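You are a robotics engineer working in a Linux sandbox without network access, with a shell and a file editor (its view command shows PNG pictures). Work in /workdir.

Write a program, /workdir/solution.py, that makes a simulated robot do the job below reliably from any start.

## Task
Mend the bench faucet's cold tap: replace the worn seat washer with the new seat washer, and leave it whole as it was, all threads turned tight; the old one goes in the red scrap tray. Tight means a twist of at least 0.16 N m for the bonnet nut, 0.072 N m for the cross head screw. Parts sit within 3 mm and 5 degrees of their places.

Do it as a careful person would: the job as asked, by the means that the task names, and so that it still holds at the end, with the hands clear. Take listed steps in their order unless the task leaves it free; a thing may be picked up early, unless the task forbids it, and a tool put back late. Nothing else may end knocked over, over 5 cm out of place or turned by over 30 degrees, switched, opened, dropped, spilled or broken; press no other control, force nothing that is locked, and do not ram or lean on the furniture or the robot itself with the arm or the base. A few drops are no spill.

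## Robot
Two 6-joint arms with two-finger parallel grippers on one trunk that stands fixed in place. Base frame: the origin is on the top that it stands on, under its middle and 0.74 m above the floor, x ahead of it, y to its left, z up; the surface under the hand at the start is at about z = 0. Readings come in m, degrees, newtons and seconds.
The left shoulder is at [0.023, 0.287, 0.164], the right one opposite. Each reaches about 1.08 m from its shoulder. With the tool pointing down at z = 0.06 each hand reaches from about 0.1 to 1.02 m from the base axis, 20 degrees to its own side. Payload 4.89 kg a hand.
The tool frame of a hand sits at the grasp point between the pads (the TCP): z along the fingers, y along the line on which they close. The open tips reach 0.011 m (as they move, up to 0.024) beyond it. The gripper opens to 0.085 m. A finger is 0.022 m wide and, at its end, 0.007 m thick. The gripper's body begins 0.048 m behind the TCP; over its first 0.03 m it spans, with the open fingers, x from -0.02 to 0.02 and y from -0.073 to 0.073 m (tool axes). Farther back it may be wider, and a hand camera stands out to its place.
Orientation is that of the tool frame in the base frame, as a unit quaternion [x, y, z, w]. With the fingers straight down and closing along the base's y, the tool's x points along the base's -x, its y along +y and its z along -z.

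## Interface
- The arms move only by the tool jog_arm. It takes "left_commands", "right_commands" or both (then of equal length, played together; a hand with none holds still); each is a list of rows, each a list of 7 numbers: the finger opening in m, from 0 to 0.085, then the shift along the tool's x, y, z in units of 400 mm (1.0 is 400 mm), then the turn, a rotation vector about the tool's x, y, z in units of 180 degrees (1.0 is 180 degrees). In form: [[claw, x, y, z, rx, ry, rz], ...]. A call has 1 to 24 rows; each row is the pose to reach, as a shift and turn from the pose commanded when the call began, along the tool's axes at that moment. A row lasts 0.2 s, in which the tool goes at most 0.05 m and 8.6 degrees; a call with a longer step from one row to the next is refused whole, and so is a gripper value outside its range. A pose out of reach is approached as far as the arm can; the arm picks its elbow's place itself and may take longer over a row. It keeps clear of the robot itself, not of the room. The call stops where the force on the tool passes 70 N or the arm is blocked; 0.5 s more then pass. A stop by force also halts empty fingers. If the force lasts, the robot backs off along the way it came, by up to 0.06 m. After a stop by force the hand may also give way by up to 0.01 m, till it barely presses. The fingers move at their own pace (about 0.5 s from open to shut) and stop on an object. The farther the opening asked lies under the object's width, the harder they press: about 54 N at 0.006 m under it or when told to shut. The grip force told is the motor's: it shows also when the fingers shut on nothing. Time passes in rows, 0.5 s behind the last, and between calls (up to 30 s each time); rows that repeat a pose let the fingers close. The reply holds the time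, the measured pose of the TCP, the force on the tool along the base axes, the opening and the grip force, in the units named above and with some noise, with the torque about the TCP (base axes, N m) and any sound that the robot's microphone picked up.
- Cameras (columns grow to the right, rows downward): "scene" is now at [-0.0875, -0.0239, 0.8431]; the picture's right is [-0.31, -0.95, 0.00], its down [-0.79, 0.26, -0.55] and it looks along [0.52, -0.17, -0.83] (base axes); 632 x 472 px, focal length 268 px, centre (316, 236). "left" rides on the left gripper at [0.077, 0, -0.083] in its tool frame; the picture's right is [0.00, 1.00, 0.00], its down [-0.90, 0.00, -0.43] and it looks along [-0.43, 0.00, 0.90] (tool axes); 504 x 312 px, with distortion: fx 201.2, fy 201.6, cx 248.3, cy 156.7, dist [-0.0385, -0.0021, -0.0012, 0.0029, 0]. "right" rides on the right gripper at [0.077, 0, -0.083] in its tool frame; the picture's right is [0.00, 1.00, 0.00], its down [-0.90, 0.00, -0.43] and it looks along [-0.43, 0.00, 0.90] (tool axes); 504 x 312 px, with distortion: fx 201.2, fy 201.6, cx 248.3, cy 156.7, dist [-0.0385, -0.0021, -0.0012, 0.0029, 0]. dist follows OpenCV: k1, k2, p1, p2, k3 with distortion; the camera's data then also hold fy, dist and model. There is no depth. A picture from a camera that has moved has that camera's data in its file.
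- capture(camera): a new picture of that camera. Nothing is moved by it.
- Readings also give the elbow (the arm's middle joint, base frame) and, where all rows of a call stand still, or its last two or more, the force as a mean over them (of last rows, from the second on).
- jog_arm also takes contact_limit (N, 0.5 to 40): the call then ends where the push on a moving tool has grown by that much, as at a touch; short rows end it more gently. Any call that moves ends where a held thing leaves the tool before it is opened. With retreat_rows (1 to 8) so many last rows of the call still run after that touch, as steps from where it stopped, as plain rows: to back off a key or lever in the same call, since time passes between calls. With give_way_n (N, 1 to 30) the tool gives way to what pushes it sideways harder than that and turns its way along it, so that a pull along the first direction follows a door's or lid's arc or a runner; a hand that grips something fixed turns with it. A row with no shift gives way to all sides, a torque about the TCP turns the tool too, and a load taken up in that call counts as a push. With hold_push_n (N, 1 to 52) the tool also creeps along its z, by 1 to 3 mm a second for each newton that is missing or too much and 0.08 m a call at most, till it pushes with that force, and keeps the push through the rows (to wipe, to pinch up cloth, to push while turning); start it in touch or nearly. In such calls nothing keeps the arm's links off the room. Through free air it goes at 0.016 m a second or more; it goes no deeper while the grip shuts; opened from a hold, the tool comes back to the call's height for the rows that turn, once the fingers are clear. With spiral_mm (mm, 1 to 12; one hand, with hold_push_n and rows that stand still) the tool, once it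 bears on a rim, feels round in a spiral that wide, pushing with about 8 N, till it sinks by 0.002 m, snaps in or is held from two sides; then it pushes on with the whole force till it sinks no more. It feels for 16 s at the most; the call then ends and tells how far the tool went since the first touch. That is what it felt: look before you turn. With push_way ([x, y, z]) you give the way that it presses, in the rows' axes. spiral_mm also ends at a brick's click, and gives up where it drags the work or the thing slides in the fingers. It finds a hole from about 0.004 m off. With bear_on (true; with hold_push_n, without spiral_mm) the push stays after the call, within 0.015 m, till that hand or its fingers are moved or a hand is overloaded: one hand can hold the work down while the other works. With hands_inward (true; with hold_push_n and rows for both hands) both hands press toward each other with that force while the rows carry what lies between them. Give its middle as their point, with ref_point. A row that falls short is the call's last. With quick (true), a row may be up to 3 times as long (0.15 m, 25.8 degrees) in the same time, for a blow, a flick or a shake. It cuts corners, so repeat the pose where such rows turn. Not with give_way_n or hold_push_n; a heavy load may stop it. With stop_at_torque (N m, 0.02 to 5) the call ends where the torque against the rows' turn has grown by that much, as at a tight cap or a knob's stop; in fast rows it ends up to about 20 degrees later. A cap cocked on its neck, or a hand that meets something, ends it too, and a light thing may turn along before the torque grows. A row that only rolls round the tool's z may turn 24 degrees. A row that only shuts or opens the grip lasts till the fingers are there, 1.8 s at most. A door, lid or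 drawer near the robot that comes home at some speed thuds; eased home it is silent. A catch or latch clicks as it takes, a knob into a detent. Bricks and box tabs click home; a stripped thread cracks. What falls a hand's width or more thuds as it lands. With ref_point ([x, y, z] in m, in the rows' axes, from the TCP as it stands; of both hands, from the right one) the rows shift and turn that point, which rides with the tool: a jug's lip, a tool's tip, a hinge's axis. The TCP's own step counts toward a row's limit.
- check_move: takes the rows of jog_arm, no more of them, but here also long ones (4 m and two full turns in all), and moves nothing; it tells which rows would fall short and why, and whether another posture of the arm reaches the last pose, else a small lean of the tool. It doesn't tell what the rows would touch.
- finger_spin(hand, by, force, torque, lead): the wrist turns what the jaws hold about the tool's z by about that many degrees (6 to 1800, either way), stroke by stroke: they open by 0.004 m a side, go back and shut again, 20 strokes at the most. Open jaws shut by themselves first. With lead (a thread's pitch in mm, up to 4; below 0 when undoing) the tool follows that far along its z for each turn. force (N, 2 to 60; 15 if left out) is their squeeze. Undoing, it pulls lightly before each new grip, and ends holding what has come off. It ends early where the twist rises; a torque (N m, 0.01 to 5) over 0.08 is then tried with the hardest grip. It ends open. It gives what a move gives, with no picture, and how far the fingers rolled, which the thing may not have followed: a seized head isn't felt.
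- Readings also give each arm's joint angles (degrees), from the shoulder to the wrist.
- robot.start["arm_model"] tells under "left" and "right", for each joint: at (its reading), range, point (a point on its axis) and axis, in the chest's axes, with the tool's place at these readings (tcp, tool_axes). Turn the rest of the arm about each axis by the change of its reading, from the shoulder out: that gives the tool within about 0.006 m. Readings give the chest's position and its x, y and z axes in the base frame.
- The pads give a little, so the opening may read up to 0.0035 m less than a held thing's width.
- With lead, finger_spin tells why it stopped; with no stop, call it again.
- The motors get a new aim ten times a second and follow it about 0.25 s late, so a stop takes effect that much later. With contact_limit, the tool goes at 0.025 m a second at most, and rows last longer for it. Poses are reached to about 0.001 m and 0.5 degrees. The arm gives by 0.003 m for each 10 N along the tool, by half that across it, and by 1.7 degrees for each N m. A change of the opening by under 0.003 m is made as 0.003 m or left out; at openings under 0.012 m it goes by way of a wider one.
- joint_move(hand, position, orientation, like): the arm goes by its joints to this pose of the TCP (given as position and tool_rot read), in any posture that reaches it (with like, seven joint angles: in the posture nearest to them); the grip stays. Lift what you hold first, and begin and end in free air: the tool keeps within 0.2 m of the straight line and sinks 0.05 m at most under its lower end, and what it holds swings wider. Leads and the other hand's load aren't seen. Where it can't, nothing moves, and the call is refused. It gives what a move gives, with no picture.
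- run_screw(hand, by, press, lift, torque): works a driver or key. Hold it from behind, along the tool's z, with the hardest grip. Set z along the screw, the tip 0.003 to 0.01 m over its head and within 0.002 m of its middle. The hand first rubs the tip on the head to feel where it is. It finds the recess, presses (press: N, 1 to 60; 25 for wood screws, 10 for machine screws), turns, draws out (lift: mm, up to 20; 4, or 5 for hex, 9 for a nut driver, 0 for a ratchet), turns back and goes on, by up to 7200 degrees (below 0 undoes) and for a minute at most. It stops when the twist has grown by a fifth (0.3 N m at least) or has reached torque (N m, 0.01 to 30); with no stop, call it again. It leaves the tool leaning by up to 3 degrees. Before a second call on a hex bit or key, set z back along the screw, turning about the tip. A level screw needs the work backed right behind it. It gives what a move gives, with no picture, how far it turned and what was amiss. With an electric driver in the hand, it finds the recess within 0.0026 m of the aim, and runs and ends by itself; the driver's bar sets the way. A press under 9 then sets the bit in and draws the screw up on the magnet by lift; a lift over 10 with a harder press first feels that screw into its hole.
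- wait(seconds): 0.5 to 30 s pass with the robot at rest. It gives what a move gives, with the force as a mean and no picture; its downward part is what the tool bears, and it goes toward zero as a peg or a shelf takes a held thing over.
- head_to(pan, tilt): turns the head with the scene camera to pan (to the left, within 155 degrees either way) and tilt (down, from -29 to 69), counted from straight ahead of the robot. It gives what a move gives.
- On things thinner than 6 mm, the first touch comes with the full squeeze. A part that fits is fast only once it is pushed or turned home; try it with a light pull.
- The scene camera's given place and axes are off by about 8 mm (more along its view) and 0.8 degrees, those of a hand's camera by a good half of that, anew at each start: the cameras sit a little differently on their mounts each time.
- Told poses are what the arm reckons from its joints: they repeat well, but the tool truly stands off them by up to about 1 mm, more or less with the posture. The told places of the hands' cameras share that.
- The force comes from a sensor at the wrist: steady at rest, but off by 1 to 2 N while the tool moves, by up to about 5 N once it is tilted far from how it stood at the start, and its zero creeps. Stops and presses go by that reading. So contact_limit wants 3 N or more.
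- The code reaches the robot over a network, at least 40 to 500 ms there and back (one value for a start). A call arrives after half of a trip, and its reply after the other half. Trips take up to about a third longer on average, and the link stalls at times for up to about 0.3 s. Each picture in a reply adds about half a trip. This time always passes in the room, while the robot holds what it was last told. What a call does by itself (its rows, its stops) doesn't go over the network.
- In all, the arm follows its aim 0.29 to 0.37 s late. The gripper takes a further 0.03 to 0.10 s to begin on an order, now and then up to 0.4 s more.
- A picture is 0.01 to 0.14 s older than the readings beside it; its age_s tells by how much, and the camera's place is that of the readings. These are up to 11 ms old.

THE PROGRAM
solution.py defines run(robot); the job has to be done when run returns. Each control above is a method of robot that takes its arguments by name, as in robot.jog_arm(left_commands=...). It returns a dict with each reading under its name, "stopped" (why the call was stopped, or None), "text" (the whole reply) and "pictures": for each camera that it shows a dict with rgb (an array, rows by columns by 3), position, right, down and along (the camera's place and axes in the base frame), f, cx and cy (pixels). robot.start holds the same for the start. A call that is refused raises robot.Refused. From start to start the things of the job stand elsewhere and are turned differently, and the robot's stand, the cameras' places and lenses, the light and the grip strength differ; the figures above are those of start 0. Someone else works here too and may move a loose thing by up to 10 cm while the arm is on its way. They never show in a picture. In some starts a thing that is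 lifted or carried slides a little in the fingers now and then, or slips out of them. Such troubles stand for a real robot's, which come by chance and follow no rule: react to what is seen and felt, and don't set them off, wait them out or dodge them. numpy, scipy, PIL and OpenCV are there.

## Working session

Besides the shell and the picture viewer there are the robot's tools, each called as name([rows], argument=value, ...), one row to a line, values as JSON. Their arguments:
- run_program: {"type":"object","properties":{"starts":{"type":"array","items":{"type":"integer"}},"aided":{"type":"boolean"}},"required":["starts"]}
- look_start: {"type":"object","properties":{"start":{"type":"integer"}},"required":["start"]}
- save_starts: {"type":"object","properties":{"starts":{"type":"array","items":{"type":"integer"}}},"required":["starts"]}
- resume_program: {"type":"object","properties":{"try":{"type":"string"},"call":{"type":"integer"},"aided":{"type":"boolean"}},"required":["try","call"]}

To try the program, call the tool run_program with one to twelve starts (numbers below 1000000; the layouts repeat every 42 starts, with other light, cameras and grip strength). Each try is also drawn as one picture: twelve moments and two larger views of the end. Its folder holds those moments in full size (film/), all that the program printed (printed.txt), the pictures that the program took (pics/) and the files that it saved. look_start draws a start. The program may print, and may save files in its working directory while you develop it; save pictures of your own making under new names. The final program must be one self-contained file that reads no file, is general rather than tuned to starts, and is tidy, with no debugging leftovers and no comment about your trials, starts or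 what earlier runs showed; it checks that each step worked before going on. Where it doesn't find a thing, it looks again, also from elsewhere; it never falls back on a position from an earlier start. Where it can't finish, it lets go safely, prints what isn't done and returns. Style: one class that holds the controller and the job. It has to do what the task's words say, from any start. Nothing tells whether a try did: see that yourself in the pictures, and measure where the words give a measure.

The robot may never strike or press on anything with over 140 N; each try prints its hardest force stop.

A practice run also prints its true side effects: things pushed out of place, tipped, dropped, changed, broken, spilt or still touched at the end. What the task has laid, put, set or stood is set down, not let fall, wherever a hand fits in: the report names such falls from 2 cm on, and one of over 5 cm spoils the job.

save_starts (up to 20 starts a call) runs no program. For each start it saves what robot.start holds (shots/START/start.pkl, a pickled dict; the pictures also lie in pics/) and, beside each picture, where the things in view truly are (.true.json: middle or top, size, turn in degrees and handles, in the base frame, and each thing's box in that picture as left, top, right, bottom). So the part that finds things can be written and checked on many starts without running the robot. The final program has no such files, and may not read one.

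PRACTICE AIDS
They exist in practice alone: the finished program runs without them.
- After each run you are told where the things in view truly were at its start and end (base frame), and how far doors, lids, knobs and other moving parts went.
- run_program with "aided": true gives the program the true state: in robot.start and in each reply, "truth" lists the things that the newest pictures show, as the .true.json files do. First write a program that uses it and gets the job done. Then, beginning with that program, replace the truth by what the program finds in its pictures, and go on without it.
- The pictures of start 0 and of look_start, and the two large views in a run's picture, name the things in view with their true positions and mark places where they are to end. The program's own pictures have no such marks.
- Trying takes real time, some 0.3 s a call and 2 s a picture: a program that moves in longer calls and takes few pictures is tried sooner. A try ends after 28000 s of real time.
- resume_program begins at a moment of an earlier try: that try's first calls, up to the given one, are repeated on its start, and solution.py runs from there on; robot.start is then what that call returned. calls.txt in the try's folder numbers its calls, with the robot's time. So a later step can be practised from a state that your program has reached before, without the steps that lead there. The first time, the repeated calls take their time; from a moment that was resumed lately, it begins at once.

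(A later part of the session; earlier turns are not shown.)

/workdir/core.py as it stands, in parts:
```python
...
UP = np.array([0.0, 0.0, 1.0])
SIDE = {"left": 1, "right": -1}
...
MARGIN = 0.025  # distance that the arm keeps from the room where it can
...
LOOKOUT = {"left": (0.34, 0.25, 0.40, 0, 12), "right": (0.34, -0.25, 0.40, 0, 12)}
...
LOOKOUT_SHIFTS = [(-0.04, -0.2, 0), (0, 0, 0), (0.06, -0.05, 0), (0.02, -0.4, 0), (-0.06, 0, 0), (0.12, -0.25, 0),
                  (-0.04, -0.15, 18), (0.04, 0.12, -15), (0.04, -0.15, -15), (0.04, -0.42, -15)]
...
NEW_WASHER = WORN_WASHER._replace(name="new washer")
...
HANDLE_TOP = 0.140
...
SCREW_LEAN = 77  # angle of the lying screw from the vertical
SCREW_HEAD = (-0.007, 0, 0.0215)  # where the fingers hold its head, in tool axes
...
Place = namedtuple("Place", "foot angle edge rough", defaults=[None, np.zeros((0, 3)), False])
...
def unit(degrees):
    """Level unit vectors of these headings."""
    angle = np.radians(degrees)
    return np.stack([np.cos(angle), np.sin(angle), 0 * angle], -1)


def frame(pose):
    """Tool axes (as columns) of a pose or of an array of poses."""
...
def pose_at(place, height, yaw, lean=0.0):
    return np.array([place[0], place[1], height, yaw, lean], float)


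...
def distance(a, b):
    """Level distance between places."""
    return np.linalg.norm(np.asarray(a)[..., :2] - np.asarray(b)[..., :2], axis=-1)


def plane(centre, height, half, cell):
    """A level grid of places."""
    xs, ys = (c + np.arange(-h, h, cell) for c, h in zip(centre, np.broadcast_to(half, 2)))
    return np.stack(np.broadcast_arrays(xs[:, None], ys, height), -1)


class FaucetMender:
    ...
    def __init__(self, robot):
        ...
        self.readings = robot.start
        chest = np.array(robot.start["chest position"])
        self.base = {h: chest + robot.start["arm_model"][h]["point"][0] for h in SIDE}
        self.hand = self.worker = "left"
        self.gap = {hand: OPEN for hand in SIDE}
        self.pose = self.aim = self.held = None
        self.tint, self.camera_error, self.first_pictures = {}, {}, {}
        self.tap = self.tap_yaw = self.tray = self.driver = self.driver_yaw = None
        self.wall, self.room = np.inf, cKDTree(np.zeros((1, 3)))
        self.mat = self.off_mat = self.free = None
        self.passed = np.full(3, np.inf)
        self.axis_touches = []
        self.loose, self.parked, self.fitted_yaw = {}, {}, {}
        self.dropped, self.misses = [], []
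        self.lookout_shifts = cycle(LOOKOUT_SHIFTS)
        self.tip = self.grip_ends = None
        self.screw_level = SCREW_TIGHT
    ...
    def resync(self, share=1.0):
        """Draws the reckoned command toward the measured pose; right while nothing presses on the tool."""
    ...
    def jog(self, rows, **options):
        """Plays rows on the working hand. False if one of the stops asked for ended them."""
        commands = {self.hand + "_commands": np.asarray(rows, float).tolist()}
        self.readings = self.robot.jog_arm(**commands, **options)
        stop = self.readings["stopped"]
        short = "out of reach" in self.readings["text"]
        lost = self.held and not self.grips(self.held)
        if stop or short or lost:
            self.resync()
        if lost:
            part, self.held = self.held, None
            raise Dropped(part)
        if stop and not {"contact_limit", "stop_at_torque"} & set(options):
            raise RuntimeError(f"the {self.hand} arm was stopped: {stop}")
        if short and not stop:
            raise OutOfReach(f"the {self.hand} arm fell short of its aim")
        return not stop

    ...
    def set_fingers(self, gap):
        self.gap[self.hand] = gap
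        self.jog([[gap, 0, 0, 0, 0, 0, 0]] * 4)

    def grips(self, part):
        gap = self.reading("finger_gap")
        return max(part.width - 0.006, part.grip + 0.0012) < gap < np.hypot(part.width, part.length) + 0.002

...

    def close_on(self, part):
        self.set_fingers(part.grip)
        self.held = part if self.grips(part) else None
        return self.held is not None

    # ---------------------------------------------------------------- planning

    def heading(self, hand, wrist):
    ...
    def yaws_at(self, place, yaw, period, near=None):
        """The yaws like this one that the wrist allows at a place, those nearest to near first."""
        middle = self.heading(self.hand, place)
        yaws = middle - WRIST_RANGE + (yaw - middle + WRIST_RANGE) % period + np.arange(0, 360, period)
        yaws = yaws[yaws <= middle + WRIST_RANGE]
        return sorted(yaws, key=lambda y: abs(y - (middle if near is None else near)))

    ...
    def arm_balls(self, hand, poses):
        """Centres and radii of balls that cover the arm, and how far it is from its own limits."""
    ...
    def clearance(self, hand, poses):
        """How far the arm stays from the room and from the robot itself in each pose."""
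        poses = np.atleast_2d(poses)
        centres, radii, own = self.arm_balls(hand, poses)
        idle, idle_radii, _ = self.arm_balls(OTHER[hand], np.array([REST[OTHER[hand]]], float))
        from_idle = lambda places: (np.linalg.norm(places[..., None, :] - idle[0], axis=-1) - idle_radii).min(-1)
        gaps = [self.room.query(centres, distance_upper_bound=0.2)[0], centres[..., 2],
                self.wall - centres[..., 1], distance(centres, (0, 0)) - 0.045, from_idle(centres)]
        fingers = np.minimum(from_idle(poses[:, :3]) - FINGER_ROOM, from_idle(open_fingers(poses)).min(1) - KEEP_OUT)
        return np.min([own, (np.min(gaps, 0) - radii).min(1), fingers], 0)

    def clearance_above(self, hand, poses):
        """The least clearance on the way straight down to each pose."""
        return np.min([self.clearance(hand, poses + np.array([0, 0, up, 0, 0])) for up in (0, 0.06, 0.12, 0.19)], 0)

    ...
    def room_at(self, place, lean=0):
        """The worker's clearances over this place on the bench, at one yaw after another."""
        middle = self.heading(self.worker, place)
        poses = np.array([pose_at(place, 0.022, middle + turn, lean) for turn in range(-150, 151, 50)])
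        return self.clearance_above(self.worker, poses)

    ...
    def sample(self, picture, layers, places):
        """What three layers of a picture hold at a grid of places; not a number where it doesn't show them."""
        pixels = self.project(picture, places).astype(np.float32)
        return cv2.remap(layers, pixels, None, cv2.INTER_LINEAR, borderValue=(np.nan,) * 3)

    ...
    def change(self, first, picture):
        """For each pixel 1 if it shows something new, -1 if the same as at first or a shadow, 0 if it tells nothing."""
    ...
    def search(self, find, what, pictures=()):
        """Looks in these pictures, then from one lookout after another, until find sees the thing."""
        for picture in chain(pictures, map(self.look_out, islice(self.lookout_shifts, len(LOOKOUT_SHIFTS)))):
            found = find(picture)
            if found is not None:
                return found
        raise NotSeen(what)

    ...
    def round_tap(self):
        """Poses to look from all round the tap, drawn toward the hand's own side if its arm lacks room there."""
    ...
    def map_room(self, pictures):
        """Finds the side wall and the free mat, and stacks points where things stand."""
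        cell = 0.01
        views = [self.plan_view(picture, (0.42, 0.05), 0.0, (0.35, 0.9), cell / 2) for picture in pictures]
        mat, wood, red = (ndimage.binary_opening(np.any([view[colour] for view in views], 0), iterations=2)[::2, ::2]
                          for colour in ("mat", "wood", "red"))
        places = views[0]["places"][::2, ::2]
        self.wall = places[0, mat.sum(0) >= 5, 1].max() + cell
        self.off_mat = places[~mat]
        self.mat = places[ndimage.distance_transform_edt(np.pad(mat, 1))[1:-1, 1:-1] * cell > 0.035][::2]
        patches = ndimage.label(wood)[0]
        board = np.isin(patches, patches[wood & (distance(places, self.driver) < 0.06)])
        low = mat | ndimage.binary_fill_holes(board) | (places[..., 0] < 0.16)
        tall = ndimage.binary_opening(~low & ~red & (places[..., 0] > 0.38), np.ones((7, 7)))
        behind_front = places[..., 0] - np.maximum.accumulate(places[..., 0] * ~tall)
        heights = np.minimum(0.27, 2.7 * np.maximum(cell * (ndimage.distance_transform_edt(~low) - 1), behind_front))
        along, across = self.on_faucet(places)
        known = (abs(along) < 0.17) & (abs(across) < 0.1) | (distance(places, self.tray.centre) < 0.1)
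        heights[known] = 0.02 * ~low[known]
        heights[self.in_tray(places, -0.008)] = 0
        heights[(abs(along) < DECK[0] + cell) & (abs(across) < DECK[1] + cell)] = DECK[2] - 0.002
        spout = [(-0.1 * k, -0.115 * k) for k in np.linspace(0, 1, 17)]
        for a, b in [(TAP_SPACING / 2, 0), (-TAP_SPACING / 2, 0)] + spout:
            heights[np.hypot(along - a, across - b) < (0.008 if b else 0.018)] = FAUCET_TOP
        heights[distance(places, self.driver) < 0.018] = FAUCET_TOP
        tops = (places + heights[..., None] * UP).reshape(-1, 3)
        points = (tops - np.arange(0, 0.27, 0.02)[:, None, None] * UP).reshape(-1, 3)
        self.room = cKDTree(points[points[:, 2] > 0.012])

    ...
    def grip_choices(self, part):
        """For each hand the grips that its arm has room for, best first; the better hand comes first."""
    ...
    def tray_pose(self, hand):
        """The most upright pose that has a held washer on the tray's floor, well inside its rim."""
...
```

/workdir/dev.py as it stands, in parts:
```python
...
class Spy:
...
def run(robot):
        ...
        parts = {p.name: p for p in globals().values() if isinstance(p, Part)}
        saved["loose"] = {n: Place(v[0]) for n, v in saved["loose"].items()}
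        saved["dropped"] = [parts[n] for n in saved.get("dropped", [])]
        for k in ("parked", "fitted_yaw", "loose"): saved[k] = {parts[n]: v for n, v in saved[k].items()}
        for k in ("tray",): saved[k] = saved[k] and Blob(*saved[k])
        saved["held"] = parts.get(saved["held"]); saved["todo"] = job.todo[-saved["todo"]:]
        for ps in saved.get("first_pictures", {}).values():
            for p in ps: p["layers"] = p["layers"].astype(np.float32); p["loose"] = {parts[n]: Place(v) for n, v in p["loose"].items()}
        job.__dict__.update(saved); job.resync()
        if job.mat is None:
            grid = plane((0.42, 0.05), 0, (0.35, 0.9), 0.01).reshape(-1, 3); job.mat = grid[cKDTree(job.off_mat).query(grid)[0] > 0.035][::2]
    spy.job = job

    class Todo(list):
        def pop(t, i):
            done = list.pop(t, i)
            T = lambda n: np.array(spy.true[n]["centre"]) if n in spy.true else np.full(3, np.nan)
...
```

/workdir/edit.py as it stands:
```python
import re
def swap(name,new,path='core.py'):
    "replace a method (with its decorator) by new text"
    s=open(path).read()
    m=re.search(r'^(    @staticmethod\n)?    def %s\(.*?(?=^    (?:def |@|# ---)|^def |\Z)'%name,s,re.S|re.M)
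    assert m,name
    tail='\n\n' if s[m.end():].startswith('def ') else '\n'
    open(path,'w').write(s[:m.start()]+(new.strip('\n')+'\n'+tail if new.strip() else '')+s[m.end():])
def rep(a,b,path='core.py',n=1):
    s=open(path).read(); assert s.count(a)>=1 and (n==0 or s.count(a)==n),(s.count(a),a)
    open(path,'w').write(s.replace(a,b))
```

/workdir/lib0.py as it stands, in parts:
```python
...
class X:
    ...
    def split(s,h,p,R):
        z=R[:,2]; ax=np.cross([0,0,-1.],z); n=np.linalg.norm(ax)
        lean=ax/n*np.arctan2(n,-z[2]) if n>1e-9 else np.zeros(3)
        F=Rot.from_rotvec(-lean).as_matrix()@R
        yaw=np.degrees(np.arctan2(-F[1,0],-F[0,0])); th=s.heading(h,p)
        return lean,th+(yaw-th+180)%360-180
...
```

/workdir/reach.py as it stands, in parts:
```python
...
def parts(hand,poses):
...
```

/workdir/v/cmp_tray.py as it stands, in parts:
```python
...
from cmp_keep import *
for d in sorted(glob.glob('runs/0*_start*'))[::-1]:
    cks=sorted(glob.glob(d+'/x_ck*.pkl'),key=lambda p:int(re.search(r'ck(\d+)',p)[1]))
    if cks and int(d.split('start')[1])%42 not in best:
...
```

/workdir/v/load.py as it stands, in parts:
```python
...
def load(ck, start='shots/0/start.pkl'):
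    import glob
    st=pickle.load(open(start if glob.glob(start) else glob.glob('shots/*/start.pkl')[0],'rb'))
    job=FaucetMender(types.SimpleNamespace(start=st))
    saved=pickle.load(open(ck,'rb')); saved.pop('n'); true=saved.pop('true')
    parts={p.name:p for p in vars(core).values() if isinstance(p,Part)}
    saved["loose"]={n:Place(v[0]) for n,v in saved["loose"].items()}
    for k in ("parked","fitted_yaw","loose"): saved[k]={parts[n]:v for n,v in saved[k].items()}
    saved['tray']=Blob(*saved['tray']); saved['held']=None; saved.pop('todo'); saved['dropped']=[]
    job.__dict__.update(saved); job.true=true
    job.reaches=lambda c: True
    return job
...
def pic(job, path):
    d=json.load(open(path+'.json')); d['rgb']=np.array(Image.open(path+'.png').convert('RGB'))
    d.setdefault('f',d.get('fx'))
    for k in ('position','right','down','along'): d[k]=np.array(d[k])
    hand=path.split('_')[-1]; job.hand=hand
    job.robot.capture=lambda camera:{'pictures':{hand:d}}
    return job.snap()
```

View /workdir/runs/094_start137/film.png

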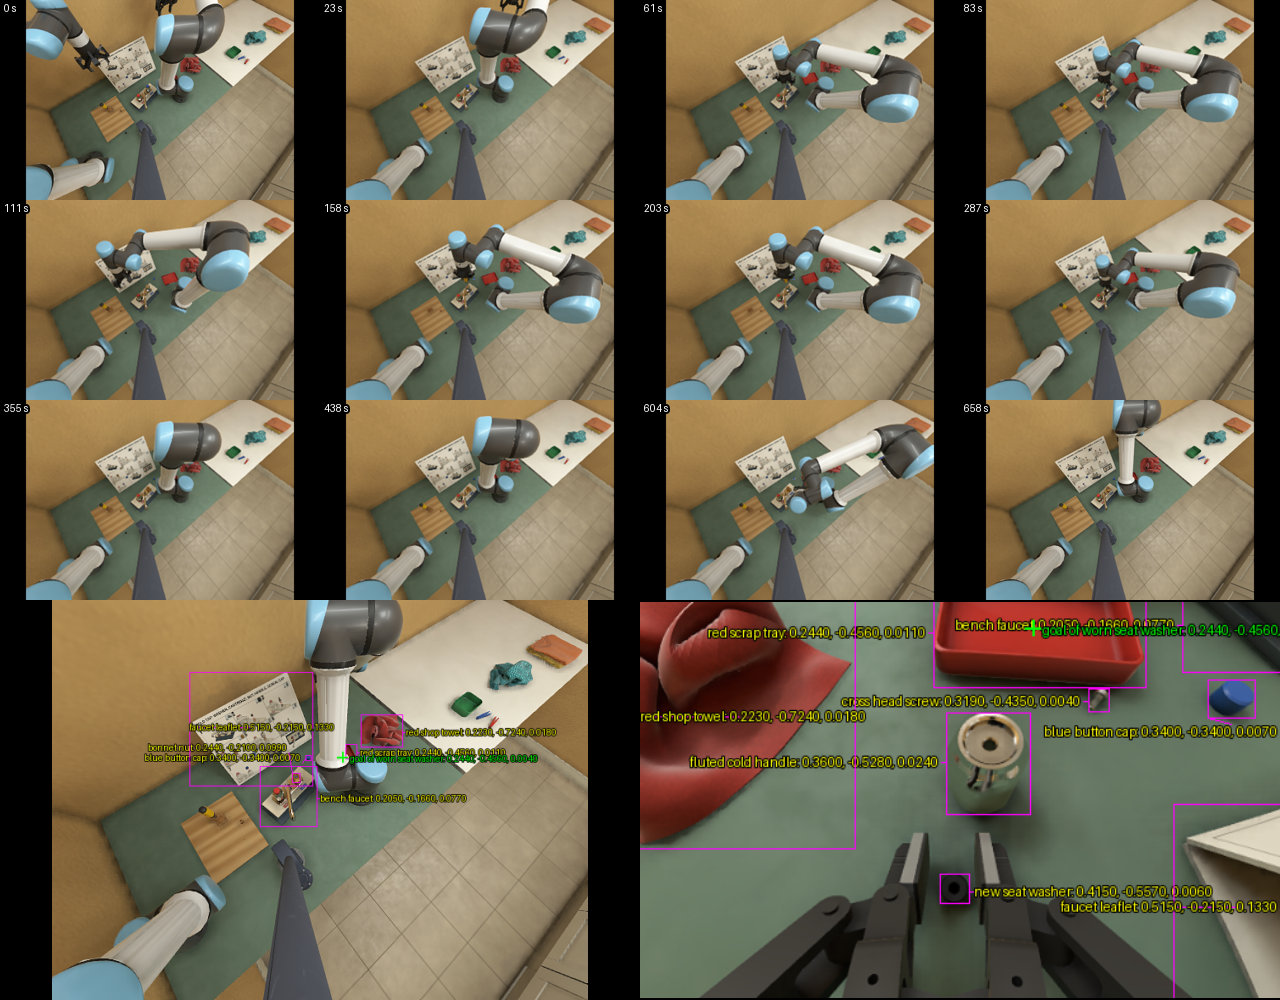

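```bash
cd /workdir && cat > v/back.py <<'E'
import sys, glob, re; sys.path.insert(0,'v')
from load import *
def matgrid(job):
    grid = plane((0.42, 0.05), 0, (0.35, 0.9), 0.005)[::2,::2]
    return grid, cKDTree(job.off_mat).query(grid)[0] > 0.002
job=load('runs/094_start137/x_ck286.pkl')
for p in ([0.4251,-0.5605,0.213,-13.5,44.9],[0.426,-0.5603,0.0263,-13.5,44.5]):
    c,r,_=job.arm_balls('right',np.array([p])); k=(c[0,:,0]+r).argmax(); print(k,c[0,k],r[k],c[0,k,0]+r[k], job.clearance('right',p))
best={}
for d in sorted(glob.glob('runs/0*_start*')):
    cks=sorted(glob.glob(d+'/x_ck*.pkl'),key=lambda p:int(re.search(r'ck(\d+)',p)[1]))
    if cks and int(re.search(r'ck(\d+)',cks[0])[1])<40 and int(d[5:8])>=51:
        best[int(d.split('start')[1])]=cks[0]
tiles={}
for s,ck in sorted(best.items(), key=lambda i:(i[0]%42,i[0])):
    job=load(ck); g,m=matgrid(job)
    rows=m.sum(1)
    print(s%42,s,'back %.3f'%g[rows>=5,0,0].max(), 'rows', rows[np.where(rows>=5)[0].max()-3:][:6], 'wall %.2f'%job.wall,'tap',job.tap[:2],'drv',job.driver[:2],'tray',job.tray.centre[:2])
    tiles[s%42]=cv2.putText(cv2.resize((m[::-1,::-1]*200).astype(np.uint8),None,fx=1.3,fy=1.3),str(s),(2,14),0,0.5,128,2)
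T=[np.pad(t,2,constant_values=90) for t in tiles.values()]; T+= [T[0]*0]*(-len(T)%5)
cv2.imwrite('v/o.png',np.vstack([np.hstack(T[i:i+5]) for i in range(0,len(T),5)]))
E
python v/back.py
```

```text
18 [ 0.605 -0.604  0.399] 0.04 0.6449284901438548 [0.061]
18 [ 0.605 -0.603  0.213] 0.04 0.6445642884097089 [0.014]
0 0 back 0.740 rows [68 69 68 32  0  0] wall 0.75 tap [0.286 0.006] drv [0.386 0.341] tray [ 0.311 -0.238]
0 84 back 0.740 rows [71 69 51 44  0  0] wall 0.74 tap [ 0.288 -0.005] drv [0.382 0.336] tray [ 0.311 -0.24 ]
1 1 back 0.740 rows [77 74 71 27  0  0] wall 0.63 tap [ 0.408 -0.107] drv [0.4   0.235] tray [ 0.3   -0.315]
1 85 back 0.750 rows [70 71 66 21  0] wall 0.64 tap [ 0.41  -0.108] drv [0.4   0.235] tray [ 0.303 -0.317]
2 2 back 0.720 rows [57 57 59 57  1  0] wall 0.58 tap [ 0.306 -0.155] drv [0.348 0.204] tray [ 0.324 -0.403]
3 3 back 0.640 rows [78 77 70 56  0  0] wall 0.53 tap [ 0.228 -0.232] drv [0.316 0.139] tray [ 0.217 -0.445]
3 87 back 0.640 rows [76 77 75 42  0  0] wall 0.53 tap [ 0.225 -0.228] drv [0.322 0.141] tray [ 0.214 -0.443]
4 4 back 0.740 rows [66 65 62 42  0  0] wall 0.75 tap [ 0.307 -0.041] drv [0.368 0.358] tray [ 0.311 -0.284]
5 5 back 0.740 rows [66 65 58 38  0  0] wall 0.75 tap [0.281 0.02 ] drv [0.44  0.384] tray [ 0.335 -0.203]
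6 6 back 0.730 rows [76 75 69 63  0  0] wall 0.85 tap [0.316 0.092] drv [0.423 0.474] tray [ 0.314 -0.133]
6 90 back 0.730 rows [74 68 66 44  0  0] wall 0.83 tap [0.315 0.08 ] drv [0.424 0.461] tray [ 0.316 -0.136]
7 7 back 0.750 rows [83 72 46 14  0] wall 0.59 tap [ 0.339 -0.153] drv [0.361 0.224] tray [ 0.34 -0.38]
8 8 back 0.750 rows [75 56 48 22  0] wall 0.63 tap [ 0.419 -0.073] drv [0.378 0.273] tray [ 0.339 -0.333]
9 9 back 0.700 rows [83 85 81 36  0  0] wall 0.58 tap [ 0.211 -0.151] drv [0.32  0.209] tray [ 0.267 -0.426]
10 10 back 0.740 rows [69 62 56 29  1  0] wall 0.84 tap [0.286 0.115] drv [0.37  0.478] tray [ 0.301 -0.135]
10 94 back 0.750 rows [75 74 56 31  3] wall 0.83 tap [0.29  0.108] drv [0.37  0.474] tray [ 0.305 -0.14 ]
11 11 back 0.650 rows [74 73 44 42  0  0] wall 0.54 tap [ 0.247 -0.218] drv [0.319 0.15 ] tray [ 0.241 -0.452]
11 95 back 0.640 rows [79 79 76 46  0  0] wall 0.54 tap [ 0.237 -0.224] drv [0.328 0.131] tray [ 0.245 -0.453]
11 137 back 0.640 rows [72 72 70 50  0  0] wall 0.54 tap [ 0.24  -0.209] drv [0.326 0.142] tray [ 0.248 -0.453]
12 12 back 0.740 rows [66 66 50 35  0  0] wall 0.72 tap [0.31  0.034] drv [0.387 0.357] tray [ 0.3   -0.239]
13 13 back 0.730 rows [67 63 55 52  2  0] wall 0.54 tap [ 0.286 -0.197] drv [0.405 0.191] tray [ 0.33  -0.438]
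13 97 back 0.750 rows [80 77 50 20  0] wall 0.55 tap [ 0.279 -0.212] drv [0.415 0.207] tray [ 0.333 -0.429]
14 14 back 0.740 rows [78 75 74 49  0  0] wall 0.63 tap [ 0.395 -0.074] drv [0.372 0.259] tray [ 0.302 -0.35 ]
16 16 back 0.690 rows [70 60 46 45  0  0] wall 0.59 tap [ 0.359 -0.148] drv [0.363 0.192] tray [ 0.284 -0.425]
18 18 back 0.730 rows [56 57 56 45  0  0] wall 0.54 tap [ 0.279 -0.239] drv [0.341 0.129] tray [ 0.34  -0.453]
20 20 back 0.730 rows [72 65 58 54  0  0] wall 0.54 tap [ 0.399 -0.184] drv [0.407 0.143] tray [ 0.326 -0.427]
21 105 back 0.690 rows [72 68 67 50  0  0] wall 0.89 tap [0.312 0.174] drv [0.363 0.528] tray [ 0.262 -0.085]
24 150 back 0.740 rows [71 63 56 16  0  0] wall 0.55 tap [ 0.343 -0.224] drv [0.398 0.158] tray [ 0.305 -0.463]
26 26 back 0.690 rows [65 61 48 19  0  0] wall 0.59 tap [ 0.239 -0.145] drv [0.335 0.201] tray [ 0.268 -0.351]
26 152 back 0.690 rows [70 71 68 13  0  0] wall 0.59 tap [ 0.237 -0.152] drv [0.335 0.226] tray [ 0.268 -0.349]
27 27 back 0.690 rows [69 67 63 20  0  0] wall 0.59 tap [ 0.263 -0.177] drv [0.366 0.128] tray [ 0.3   -0.384]
27 153 back 0.690 rows [73 72 71 63  0  0] wall 0.59 tap [ 0.255 -0.198] drv [0.366 0.138] tray [ 0.301 -0.382]
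30 30 back 0.690 rows [79 80 78 56  0  0] wall 0.54 tap [ 0.336 -0.237] drv [0.316 0.142] tray [ 0.298 -0.416]
31 73 back 0.690 rows [70 69 65 55  0  0] wall 0.78 tap [0.247 0.018] drv [0.353 0.393] tray [ 0.286 -0.213]
33 75 back 0.730 rows [76 75 74 57  3  0] wall 0.84 tap [0.336 0.097] drv [0.421 0.474] tray [ 0.313 -0.181]
34 76 back 0.750 rows [71 66 47 43  0] wall 0.64 tap [ 0.323 -0.079] drv [0.402 0.275] tray [ 0.332 -0.368]
35 77 back 0.750 rows [78 76 57 44  0] wall 0.85 tap [0.311 0.082] drv [0.423 0.482] tray [ 0.303 -0.176]
36 78 back 0.730 rows [72 66 60 55  0  0] wall 0.84 tap [0.341 0.116] drv [0.41  0.445] tray [ 0.318 -0.158]
36 120 back 0.740 rows [55 55 44 36  0  0] wall 0.82 tap [0.34  0.121] drv [0.413 0.436] tray [ 0.317 -0.157]
37 79 back 0.750 rows [71 65 51 27  0] wall 0.63 tap [ 0.404 -0.126] drv [0.348 0.237] tray [ 0.297 -0.306]
38 80 back 0.700 rows [73 71 39 10  0  0] wall 0.69 tap [ 0.298 -0.067] drv [0.357 0.273] tray [ 0.278 -0.253]
39 81 back 0.750 rows [79 79 76 42  0] wall 0.84 tap [0.404 0.122] drv [0.376 0.44 ] tray [ 0.3  -0.12]
40 82 back 0.740 rows [72 69 67 24  0  0] wall 0.74 tap [ 0.284 -0.037] drv [0.366 0.34 ] tray [ 0.3   -0.287]
41 41 back 0.730 rows [74 71 68 63  0  0] wall 0.53 tap [ 0.237 -0.204] drv [0.385 0.163] tray [ 0.315 -0.477]
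41 83 back 0.740 rows [73 71 65 30  0  0] wall 0.54 tap [ 0.236 -0.207] drv [0.389 0.169] tray [ 0.316 -0.467]
```

View /workdir/v/o.png

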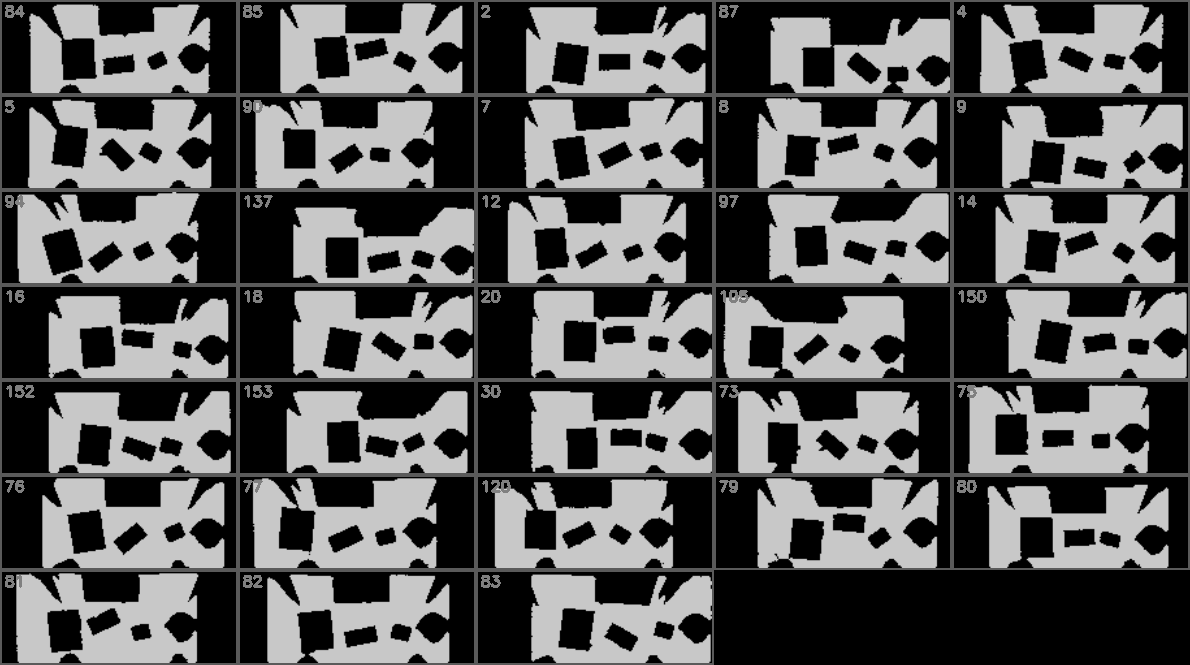

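```bash
cd /workdir && python - <<'E'
from edit import *
rep('''        self.wall, self.room = np.inf, cKDTree(np.zeros((1, 3)))''','''        self.walls, self.room = np.full(2, np.inf), cKDTree(np.zeros((1, 3)))''')
rep('''                self.wall - centres[..., 1], distance(centres, (0, 0)) - 0.045, from_idle(centres)]''','''                (self.walls - centres[..., :2]).min(-1), distance(centres, (0, 0)) - 0.045, from_idle(centres)]''')
rep('''        self.wall = places[0, mat.sum(0) >= 5, 1].max() + cell''','''        self.walls = np.array([places[mat.sum(1) >= 5, 0, 0].max(), places[0, mat.sum(0) >= 5, 1].max() + cell])''')
rep('"""Finds the side wall and the free mat,','"""Finds the back wall, the side wall and the free mat,')
rep('''        lost = self.held and not self.grips(self.held)''','''        lost = self.held and ("left the tool" in (stop or "") or not self.grips(self.held))''')
swap('close_on','''
    def close_on(self, part):
        self.held = part
        with suppress(Dropped):
            self.set_fingers(part.grip)
        return self.held is not None
''')
fix='''
        if "wall" in job.__dict__:
            g = plane((0.42, 0.05), 0, (0.35, 0.9), 0.005)[::2, ::2]; m = cKDTree(job.off_mat).query(g)[0] > 0.002
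            job.walls = np.array([g[m.sum(1) >= 5, 0, 0].max(), job.__dict__.pop("wall")])'''
rep('        job.__dict__.update(saved); job.resync()','        job.__dict__.update(saved); job.resync()'+fix,'dev.py')
rep('    job.__dict__.update(saved); job.true=true','    job.__dict__.update(saved); job.true=true'+fix.replace('\n    ','\n'),'v/load.py')
E
cat > v/cmp_back.py <<'E'
import sys, glob, re; sys.path.insert(0,'v')
from load import *
from multiprocessing import Pool
best={}
for d in sorted(glob.glob('runs/0*_start*')):
    cks=sorted(glob.glob(d+'/x_ck*.pkl'),key=lambda p:int(re.search(r'ck(\d+)',p)[1]))
    if cks and int(re.search(r'ck(\d+)',cks[0])[1])<40 and int(d[5:8])>=51:
        best[int(d.split('start')[1])%42]=cks[0]
def one(item):
    lay,ck=item; job=load(ck); out=[]
    if job.mat is None:
        grid = plane((0.42, 0.05), 0, (0.35, 0.9), 0.01).reshape(-1, 3); job.mat = grid[cKDTree(job.off_mat).query(grid)[0] > 0.035][::2]
    job.pose=np.array(LOOKOUT[job.hand],float); w=job.loose[NEW_WASHER].foot.copy()
    spots=[w*[1,1,0]+r*unit(a) for r in (0.1,) for a in range(0,360,30)]
    back=job.walls[0]
    for x in (9,back):
        job.walls[0]=x
        job.worker=max(SIDE,key=job.merit)
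        job.free=[s for s in job.mat if distance(s,job.tap)<0.55 and job.room_at(s).min()>MARGIN]
        ok=[]
        for s in spots:
            job.loose[NEW_WASHER]=Place(s); ok.append(bool(job.grip_choices(NEW_WASHER)))
        t=job.tray_pose(job.worker)
        job.hand=job.worker
        poses = np.array([(0, 0, 0, yaw, SCREW_LEAN) for yaw in job.yaws_at(job.tap, 0, 10)])
        poses[:, :3] = job.tap + (HANDLE_TOP + 0.0045) * UP - frame(poses) @ SCREW_HEAD
        looks=[job.clearance(h,np.array(LOOKOUT[h], float) + [s[0], s[1] * SIDE[h], 0, 0, s[2]])[0] for h in SIDE for s in LOOKOUT_SHIFTS]
        drv=min(job.clearance(job.worker,[pose_at(job.driver,z,y) for y in job.yaws_at(job.driver,0,15) for z in (0.22,0.29)]))
        out.append((job.worker,len(job.free),None if t is None else t.round(3).tolist(),np.array(ok),job.clearance_above(job.hand,poses).max(),min(looks),drv,np.array(job.round_tap())[0,:2]))
    a,b=out
    return "%2d back %.2f %s/%s free %d/%d tray same %s grips %d/%d seat %.3f/%.3f looks %.3f/%.3f drv %.3f/%.3f round %.3f"%(lay,back,a[0],b[0],a[1],b[1],a[2]==b[2],a[3].sum(),b[3].sum(),a[4],b[4],a[5],b[5],a[6],b[6],distance(a[7],b[7]))
if __name__=='__main__':
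    print(len(best))
    with Pool(4) as p:
        for l in p.imap(one,sorted(best.items())): print(l,flush=True)
E
time OMP_NUM_THREADS=1 python v/cmp_back.py
```

```text
33
 0 back 0.74 left/left free 221/196 tray same True grips 11/11 seat 0.060/0.060 looks 0.090/0.090 drv 0.092/0.092 round 0.000
 1 back 0.74 right/right free 246/226 tray same True grips 12/12 seat 0.059/0.059 looks 0.090/0.090 drv 0.065/0.065 round 0.000
 2 back 0.72 right/right free 141/141 tray same True grips 12/12 seat 0.061/0.061 looks 0.057/0.057 drv 0.083/0.083 round 0.000
 3 back 0.64 right/right free 171/162 tray same True grips 12/12 seat 0.049/0.049 looks 0.007/0.007 drv 0.104/0.104 round 0.000
 4 back 0.74 left/left free 165/165 tray same True grips 12/12 seat 0.040/0.040 looks 0.090/0.090 drv 0.104/0.104 round 0.000
 5 back 0.74 left/left free 168/147 tray same True grips 12/12 seat 0.062/0.062 looks 0.090/0.090 drv 0.104/0.104 round 0.000
 6 back 0.73 left/left free 264/249 tray same True grips 12/12 seat 0.061/0.061 looks 0.084/0.084 drv 0.060/0.060 round 0.000
 7 back 0.75 right/right free 291/231 tray same True grips 12/12 seat 0.060/0.060 looks 0.067/0.067 drv 0.071/0.071 round 0.000
 8 back 0.75 left/left free 331/291 tray same True grips 12/12 seat 0.014/0.014 looks 0.090/0.090 drv 0.069/0.069 round 0.000
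 9 back 0.70 right/right free 351/318 tray same True grips 12/12 seat 0.064/0.064 looks 0.057/0.057 drv 0.085/0.085 round 0.000
10 back 0.75 left/left free 397/397 tray same True grips 12/12 seat 0.059/0.059 looks 0.062/0.062 drv 0.065/0.065 round 0.000
11 back 0.64 right/right free 99/96 tray same True grips 12/12 seat 0.038/0.038 looks 0.017/0.017 drv 0.104/0.104 round 0.000
12 back 0.74 left/left free 329/313 tray same True grips 12/12 seat 0.059/0.059 looks 0.090/0.090 drv 0.069/0.069 round 0.000
13 back 0.73 right/right free 197/197 tray same True grips 11/11 seat 0.062/0.062 looks 0.017/0.017 drv 0.084/0.084 round 0.000
14 back 0.74 left/left free 284/249 tray same True grips 12/12 seat 0.011/0.011 looks 0.090/0.090 drv 0.104/0.104 round 0.000
16 back 0.69 right/right free 154/154 tray same True grips 12/12 seat 0.060/0.060 looks 0.067/0.067 drv 0.088/0.088 round 0.000
18 back 0.73 right/right free 171/171 tray same True grips 12/12 seat 0.061/0.061 looks 0.017/0.017 drv 0.104/0.104 round 0.000
20 back 0.73 right/right free 177/177 tray same True grips 12/12 seat 0.061/0.061 looks 0.017/0.017 drv 0.104/0.104 round 0.000
21 back 0.69 left/left free 277/276 tray same True grips 8/8 seat 0.062/0.062 looks -0.001/-0.001 drv 0.032/0.032 round 0.000
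24 back 0.74 right/right free 154/154 tray same True grips 12/12 seat 0.060/0.060 looks 0.027/0.027 drv 0.100/0.100 round 0.000
26 back 0.69 right/right free 100/100 tray same True grips 12/12 seat 0.061/0.061 looks 0.067/0.067 drv 0.073/0.073 round 0.000
27 back 0.69 right/right free 88/88 tray same True grips 12/12 seat 0.061/0.061 looks 0.067/0.067 drv 0.104/0.104 round 0.000
30 back 0.69 right/right free 165/158 tray same True grips 12/12 seat 0.063/0.063 looks 0.017/0.017 drv 0.104/0.104 round 0.000
31 back 0.69 left/left free 147/147 tray same True grips 11/11 seat 0.058/0.058 looks 0.090/0.090 drv 0.096/0.096 round 0.000
33 back 0.73 left/left free 271/271 tray same True grips 12/12 seat 0.059/0.059 looks 0.064/0.064 drv 0.038/0.038 round 0.000
34 back 0.75 left/left free 230/201 tray same True grips 12/12 seat 0.042/0.042 looks 0.090/0.090 drv 0.104/0.104 round 0.000
35 back 0.75 left/left free 275/275 tray same True grips 10/10 seat 0.062/0.062 looks 0.058/0.058 drv 0.066/0.066 round 0.000
36 back 0.74 left/left free 334/334 tray same True grips 12/12 seat 0.063/0.063 looks 0.041/0.041 drv 0.037/0.037 round 0.000
37 back 0.75 right/right free 354/317 tray same True grips 12/12 seat 0.062/0.062 looks 0.090/0.090 drv 0.065/0.065 round 0.000
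38 back 0.70 left/left free 128/117 tray same True grips 12/12 seat 0.055/0.055 looks 0.090/0.090 drv 0.082/0.082 round 0.000
39 back 0.75 left/left free 398/393 tray same True grips 12/12 seat 0.063/0.063 looks 0.088/0.088 drv 0.070/0.070 round 0.000
40 back 0.74 left/left free 228/222 tray same True grips 12/12 seat 0.041/0.041 looks 0.090/0.090 drv 0.104/0.104 round 0.000
41 back 0.73 right/right free 180/180 tray same True grips 12/12 seat 0.060/0.060 looks 0.007/0.007 drv 0.099/0.099 round 0.000
real	4m9.969s
user	7m54.100s
sys	0m16.739s
```

```bash
cd /workdir && for s in 137 150 152; do echo "== $s"; awk '/== call (286|276|313)/{f=1} f' runs/094_start$s/x_log.txt | grep -E "~find|~moved|close_on|!!|capture" | grep -v "~find_part screw None" | cut -c1-170 | awk '!/capture snap<look_out/' | head -48; done; ls runs/094_start137/pics | tail -5; cat v/ch3.py | head -40
```

```text
== 137
291 capture snap<look_round<find_change<search_part<search_fallen<drill
294 capture snap<look_round<find_change<search_part<search_fallen<drill
297 capture snap<look_round<find_change<search_part<search_fallen<drill
299 capture snap<look_round<find_change<search_part<search_fallen<drill
302 capture snap<look_round<find_change<search_part<search_fallen<drill
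305 capture snap<look_round<find_change<search_part<search_fallen<drill
   ~find_part screw [0.0895 0.128  0.    ] angle 45 n=0 err 608.0 true [0.319, -0.435, 0.004] tilt 77 yaw -148.0
320 capture snap<look_closely<grip_loose<drill
   ~find_screw screw None true [0.319, -0.435, 0.004] tilt 77 yaw -148.0
325 capture snap<look_round<find_change<search_part<grip_loose<drill
328 capture snap<look_round<find_change<search_part<grip_loose<drill
331 capture snap<look_round<find_change<search_part<grip_loose<drill
333 capture snap<look_round<find_change<search_part<grip_loose<drill
336 capture snap<look_round<find_change<search_part<grip_loose<drill
339 capture snap<look_round<find_change<search_part<grip_loose<drill
   ~find_part screw [0.0875 0.1298 0.    ] angle 135 n=0 err 610.4 true [0.319, -0.435, 0.004] tilt 77 yaw -148.0
386 capture snap<look_closely<grip_loose<drill
   ~find_screw screw [0.0895 0.1328 0.    ] angle -124 n=0 err 612.4 true [0.319, -0.435, 0.004] tilt 77 yaw -148.0
395  553.3 r    91.6   131.3   28.9  -40.0  24.6 F  -0.1   0.5  -0.7 Tz -0.02 g 11.5 43N set_fingers<close_on<shut_at<grip_loose<drill  
413 capture snap<look_closely<grip_loose<drill
   ~find_screw screw [ 0.4298 -0.5706  0.    ] angle 41 n=0 err 175.1 true [0.319, -0.435, 0.004] tilt 77 yaw -148.0
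418 capture snap<look_closely<grip_loose<drill
   ~find_screw screw [ 0.4304 -0.5684  0.    ] angle -144 n=0 err 173.8 true [0.319, -0.435, 0.004] tilt 77 yaw -148.0
425  595.7 r   430.4  -568.3   25.8   39.7  -0.0 F   0.4  -0.6   0.3 Tz  0.00 g 11.5 42N set_fingers<close_on<shut_at<grip_loose<drill  
449 capture snap<look_closely<grip_loose<drill
   ~find_screw screw [ 0.1429 -0.2905  0.    ] angle -80 n=0 err 227.8 true [0.319, -0.435, 0.004] tilt 77 yaw -148.0
455  630.8 r   136.5  -283.2   26.4  130.0  45.0 F   1.3  -2.3   2.4 Tz  0.09 g 11.2 44N set_fingers<close_on<shut_at<shut<grip_loose<drill  
   !! 460 stopped in row 20 (right hand): the arm was blocked; the commanded pose is now the measured one
   !! 462 stopped in row 4 (right hand): the arm was blocked; the commanded pose is now the measured one
   !! 467 stopped in row 4 (right hand): the arm was blocked (hand on something outside); the commanded pose is now the measured one
== 150
280 capture snap<look_round<find_change<search_part<search_fallen<drill
283 capture snap<look_round<find_change<search_part<search_fallen<drill
286 capture snap<look_round<find_change<search_part<search_fallen<drill
288 capture snap<look_round<find_change<search_part<search_fallen<drill
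291 capture snap<look_round<find_change<search_part<search_fallen<drill
294 capture snap<look_round<find_change<search_part<search_fallen<drill
   ~find_change screw [ 0.3678 -0.314   0.    ] angle 0 n=1320 err 1.2 true [0.369, -0.314, 0.004] tilt 77 yaw 144.0
299 capture snap<look_closely<grip_loose<drill
   ~find_screw screw [ 0.365  -0.3156  0.    ] angle 7 n=0 err 4.3 true [0.369, -0.314, 0.004] tilt 77 yaw 144.0
   ~moved 304 blue button cap [0.4, -0.369, 0.007] -> [0.33, -0.335, 0.007] yaw -81.0 -79.0 tilt 0
305  476.3 r   366.5  -319.3   29.3  100.0  -0.1 F  -1.6   0.0   9.5 Tz  0.02 g  4.4  1N set_fingers<close_on<shut_at<grip_loose<drill  
312 capture snap<look_round<find_change<search_part<grip_loose<drill
315 capture snap<look_round<find_change<search_part<grip_loose<drill
318 capture snap<look_round<find_change<search_part<grip_loose<drill
320 capture snap<look_round<find_change<search_part<grip_loose<drill
323 capture snap<look_round<find_change<search_part<grip_loose<drill
326 capture snap<look_round<find_change<search_part<grip_loose<drill
   ~find_change screw [ 0.4879 -0.4108  0.    ] angle 0 n=0 err 153.2 true [0.37, -0.313, 0.004] tilt 77 yaw 141.0
331 capture snap<look_closely<grip_loose<drill
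   ~find_screw screw None true [0.37, -0.313, 0.004] tilt 77 yaw 141.0
337  517.0 r   488.0  -410.2   25.7   59.7   0.2 F  -0.9   0.1   0.4 Tz  0.03 g  4.4  0N set_fingers<close_on<shut_at<grip_loose<drill  
344 capture snap<look_round<find_change<search_part<grip_loose<drill
347 capture snap<look_round<find_change<search_part<grip_loose<drill
350 capture snap<look_round<find_change<search_part<grip_loose<drill
352 capture snap<look_round<find_change<search_part<grip_loose<drill
355 capture snap<look_round<find_change<search_part<grip_loose<drill
358 capture snap<look_round<find_change<search_part<grip_loose<drill
== 152
318 capture snap<look_round<find_change<search_part<search_fallen<drill
321 capture snap<look_round<find_change<search_part<search_fallen<drill
324 capture snap<look_round<find_change<search_part<search_fallen<drill
327 capture snap<look_round<find_change<search_part<search_fallen<drill
329 capture snap<look_round<find_change<search_part<search_fallen<drill
332 capture snap<look_round<find_change<search_part<search_fallen<drill
335 capture snap<look_round<find_change<search_part<search_fallen<drill
338 capture snap<look_round<find_change<search_part<search_fallen<drill
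   ~find_change screw [ 0.4531 -0.2458  0.    ] angle 0 n=0 err 1.3 true [0.452, -0.245, 0.004] tilt 77 yaw -32.0
344 capture snap<look_closely<grip_loose<drill
   ~find_screw screw None true [0.452, -0.245, 0.004] tilt 77 yaw -32.0
   ~find_part screw [ 0.4526 -0.2472  0.    ] angle 135 n=0 err 2.2 true [0.452, -0.245, 0.004] tilt 77 yaw -32.0
352  598.1 r   445.8  -247.4   27.7   -0.0 -14.9 F   0.1   0.3  -0.3 Tz -0.03 g  6.0  0N set_fingers<close_on<shut_at<grip_loose<drill  
361 capture snap<look_round<find_change<search_part<grip_loose<drill
364 capture snap<look_round<find_change<search_part<grip_loose<drill
367 capture snap<look_round<find_change<search_part<grip_loose<drill
370 capture snap<look_round<find_change<search_part<grip_loose<drill
372 capture snap<look_round<find_change<search_part<grip_loose<drill
375 capture snap<look_round<find_change<search_part<grip_loose<drill
378 capture snap<look_round<find_change<search_part<grip_loose<drill
381 capture snap<look_round<find_change<search_part<grip_loose<drill
460_right.png
465_right.json
465_right.png
497_right.json
497_right.png
import sys; sys.path.insert(0,'.'); sys.path.insert(0,'v')
from replay import *
import ch1,ch2
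from multiprocessing import Pool
def getcases():
    out=[]
    for run,ck,true in [('052_start0',696,None),('052_start1',673,(.425,-.162)),('052_start2',584,(.235,-.294)),('052_start3',865,(.501,-.481)),('052_start5',586,(.083,-.337))]:
        run='runs/'+run; nums=[c for c in ch2.cases(run) if c[1]==ck][0][3]; j=job(run+'/x_ck%d.pkl'%ck)
        caps=[int(l.split()[0]) for l in open(run+'/calls.txt') if 'capture' in l]; files=sorted((f for f in glob.glob(run+'/pics/*.png') if '/000_' not in f),key=lambda f:int(f.split('/')[-1].split('_')[0]))
        out.append((run,j,[pic(j,files[caps.index(n)]) for n in nums],true))
    j=job('runs/052_start3/x_ck865.pkl'); files=sorted(glob.glob('runs/053_start3/pics/*.png')); out.append(('053',j,[pic(j,f) for f in files[-8:]],(.501,-.481)))
    for st in (64,69,71):
        d,j,fix=ch1.load(st); s=d['samples'][1]; j.loose={ch1.parts[n]:Place(v[0]) for n,v in s['loose'].items()}
        j.loose[HANDLE]=Place(np.array(s['true']['fluted cold handle']['centre'])*[1,1,0])
        out.append((st,j,fix(s['pictures']),s['true']['cross head screw']['centre'][:2]))
    return out
def change(self,first,picture,c,lo,hi):
    now = picture["layers"] - np.median(picture["layers"] - first["layers"], (0, 1))
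    low, high = (bound(first["layers"], (4, 4, 1)) for bound in (ndimage.minimum_filter, ndimage.maximum_filter))
    new = ((now < low - [c, c, lo]) | (now > high + [c, c, hi])).any(-1)
    return np.where(new,1,-1).astype(np.float32)*(self.change(first,picture)!=0)
def one(k):
    name,j,ps,true=CS[k]; firsts=j.first_pictures[j.hand]; places=j.ground(); levels=places[...,2]; row=[]
    for c,lo,hi in P:
        votes=np.nan_to_num([j.sample(p,change(j,f,p,c,lo,hi),places+0.0045*UP) for f,p in zip(firsts,ps)])
        lead=np.maximum(votes,votes/2).sum(0).clip(0)*(levels<=DECK[2])*(distance(places,j.tap)<0.45)
        smooth=ndimage.gaussian_filter(lead,3.5); at=0; false=0
        for peak in map(tuple,np.argwhere((smooth>0.1)&(smooth==ndimage.maximum_filter(smooth,41)))):
            away=distance(places,places[peak]); lone=smooth[(away>0.012)&(away<0.03)].max()<0.3*smooth[peak]
            if true and distance(places[peak],true)<0.012: at=max(at,smooth[peak]) if lone else -smooth[peak]
            elif lone: false=max(false,smooth[peak])
        row.append('%4.1f/%3.1f'%(at,false))
    return str(name)[-10:].ljust(11)+'  '.join(row)
P=[(0.12,0.65,0.2),(0.09,0.65,0.15),(0.07,0.65,0.12),(0.07,0.4,0.12),(0.055,0.3,0.1),(0.07,0.25,0.2)]
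CS=getcases(); print(P)
for r in Pool(2).map(one,range(len(CS))): print(r)
```

```bash
cd /workdir && cat > v/scr.py <<'E'
import sys, glob, re; sys.path.insert(0,'v')
from load import *
def piclist(run):
    caps=[int(l.split()[0]) for l in open(run+'/x_log.txt') if re.match(r' *\d+ capture',l)]
    files=sorted((f[:-4] for f in glob.glob(run+'/pics/*.png') if '/000_' not in f),key=lambda f:int(f.split('/')[-1].split('_')[0]))
    assert len(caps)==len(files),(len(caps),len(files))
    return dict(zip(caps,files))
def ready(ck):
    job=load(ck); parts={p.name:p for p in vars(core).values() if isinstance(p,Part)}
    for ps in job.first_pictures.values():
        for p in ps: p["layers"] = p["layers"].astype(np.float32); p["loose"] = {parts[n]: Place(v) for n, v in p["loose"].items()}
    return job
CASES=[('runs/094_start137',286,[291,294,297,299,302,305],(.319,-.435)),('runs/094_start150',276,[280,283,286,288,291,294],(.369,-.314)),('runs/094_start150',276,[312,315,318,320,323,326],(.37,-.313)),
 ('runs/094_start152',313,[318,321,324,327,329,332,335,338],(.452,-.245)),('runs/094_start152',313,[361,364,367,370,372,375,378,381],(.452,-.245))]
if __name__=='__main__':
    rows=[]
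    for run,ck,nums,true in CASES:
        job=ready('%s/x_ck%d.pkl'%(run,ck)); L=piclist(run); ps=[pic(job,L[n]) for n in nums]
        firsts=job.first_pictures[job.hand]; pl=plane(true,0.0045,0.07,0.001)
        votes=np.nan_to_num([job.sample(p,job.change(f,p),pl) for f,p in zip(firsts,ps)])
        lead=np.maximum(votes,votes/2).sum(0).clip(0); sm=ndimage.gaussian_filter(lead,3.5); print(run,sm[62:78,62:78].max(),sm.max())
        t=[np.nan_to_num(job.sample(p,p['rgb'].astype(np.float32),pl)) for p in ps]; t+=[t[0]*0]*(8-len(t))
        rows.append(np.hstack([x[::-1,::-1] for x in t+[np.dstack([lead*50]*3).clip(0,255)]]))
    Image.fromarray(np.vstack(rows).astype(np.uint8)).save('v/o.png')
E
python v/scr.py; grep -E "^ ?3(4[4-9]|5[0-9]) " runs/094_start152/x_log.txt | cut -c1-150; grep "~find_part screw" runs/094_start152/x_log.txt | tail -1
```

```text
runs/094_start137 0.070909604 0.16283147
runs/094_start150 1.9633824 1.9633824
runs/094_start150 2.121638 5.915131
runs/094_start152 3.6444702 3.6444702
runs/094_start152 0.0 0.0
344 capture snap<look_closely<grip_loose<drill
346  586.8 r   430.7  -246.1   86.3   -0.1 -15.1 F   0.5   0.3  -0.1 Tz -0.01 g 30.0  0N set_fingers<open_for<shut_at<grip_loose<drill  
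347  588.3 r   431.2  -247.5   81.3   -0.1 -15.1 F   0.5   0.7  -0.1 Tz -0.02 g 30.0  0N feel<shut_at<grip_loose<drill  
348  589.6 r   431.2  -247.5   81.3   -0.1 -15.1 F   0.5   0.7  -0.1 Tz -0.02 g 30.0  0N move<settle<shut_at<grip_loose<drill  
349  590.9 r   431.2  -247.5   81.3   -0.1 -15.1 F   0.6   0.8   0.0 Tz -0.04 g 30.0  0N move<settle<shut_at<grip_loose<drill  
350  592.2 r   432.0  -247.5   81.3   -0.1 -15.1 F   0.7   0.8  -0.2 Tz -0.03 g 30.0  0N move<settle<shut_at<grip_loose<drill  
351  596.1 r   445.7  -247.4   28.2   -0.1 -15.1 F   0.2   0.6   0.1 Tz -0.04 g 30.0  0N feel<shut_at<grip_loose<drill  
352  598.1 r   445.8  -247.4   27.7   -0.0 -14.9 F   0.1   0.3  -0.3 Tz -0.03 g  6.0  0N set_fingers<close_on<shut_at<grip_loose<drill  
353  600.0 r   445.8  -247.4   27.7   -0.0 -14.9 F   0.4   0.4   0.0 Tz -0.03 g 30.0  0N set_fingers<open_for<shut_at<grip_loose<drill  
354  601.9 r   431.2  -247.7   80.6   -0.0 -14.9 F   0.3   0.8  -0.9 Tz -0.05 g 30.0  0N move<shut_at<grip_loose<drill  
355  603.2 r   431.0  -247.6   85.7   -0.0 -14.9 F   0.1   1.1  -0.7 Tz -0.07 g 30.0  0N move<rise<shut_at<grip_loose<drill  
357  606.5 r   418.7  -247.2  134.3   -0.1 -14.9 F   0.7   0.6  -0.7 Tz -0.04 g 85.3  0N move<travel<look_round<find_change<search_part<grip_loose<dr 
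358  608.0 r   418.9  -247.0  209.7   -0.1 -14.9 F   0.4   0.9  -0.5 Tz -0.06 g 85.3  0N move<travel<look_round<find_change<search_part<grip_loose<dr 
359  611.1 r   324.1  -197.5  272.3   83.5  -7.1 F   0.4   0.5   0.0 Tz -0.01 g 85.3  0N move<travel<look_round<find_change<search_part<grip_loose<dr 
   ~find_part screw None true [0.452, -0.245, 0.004] tilt 77 yaw -32.0
```

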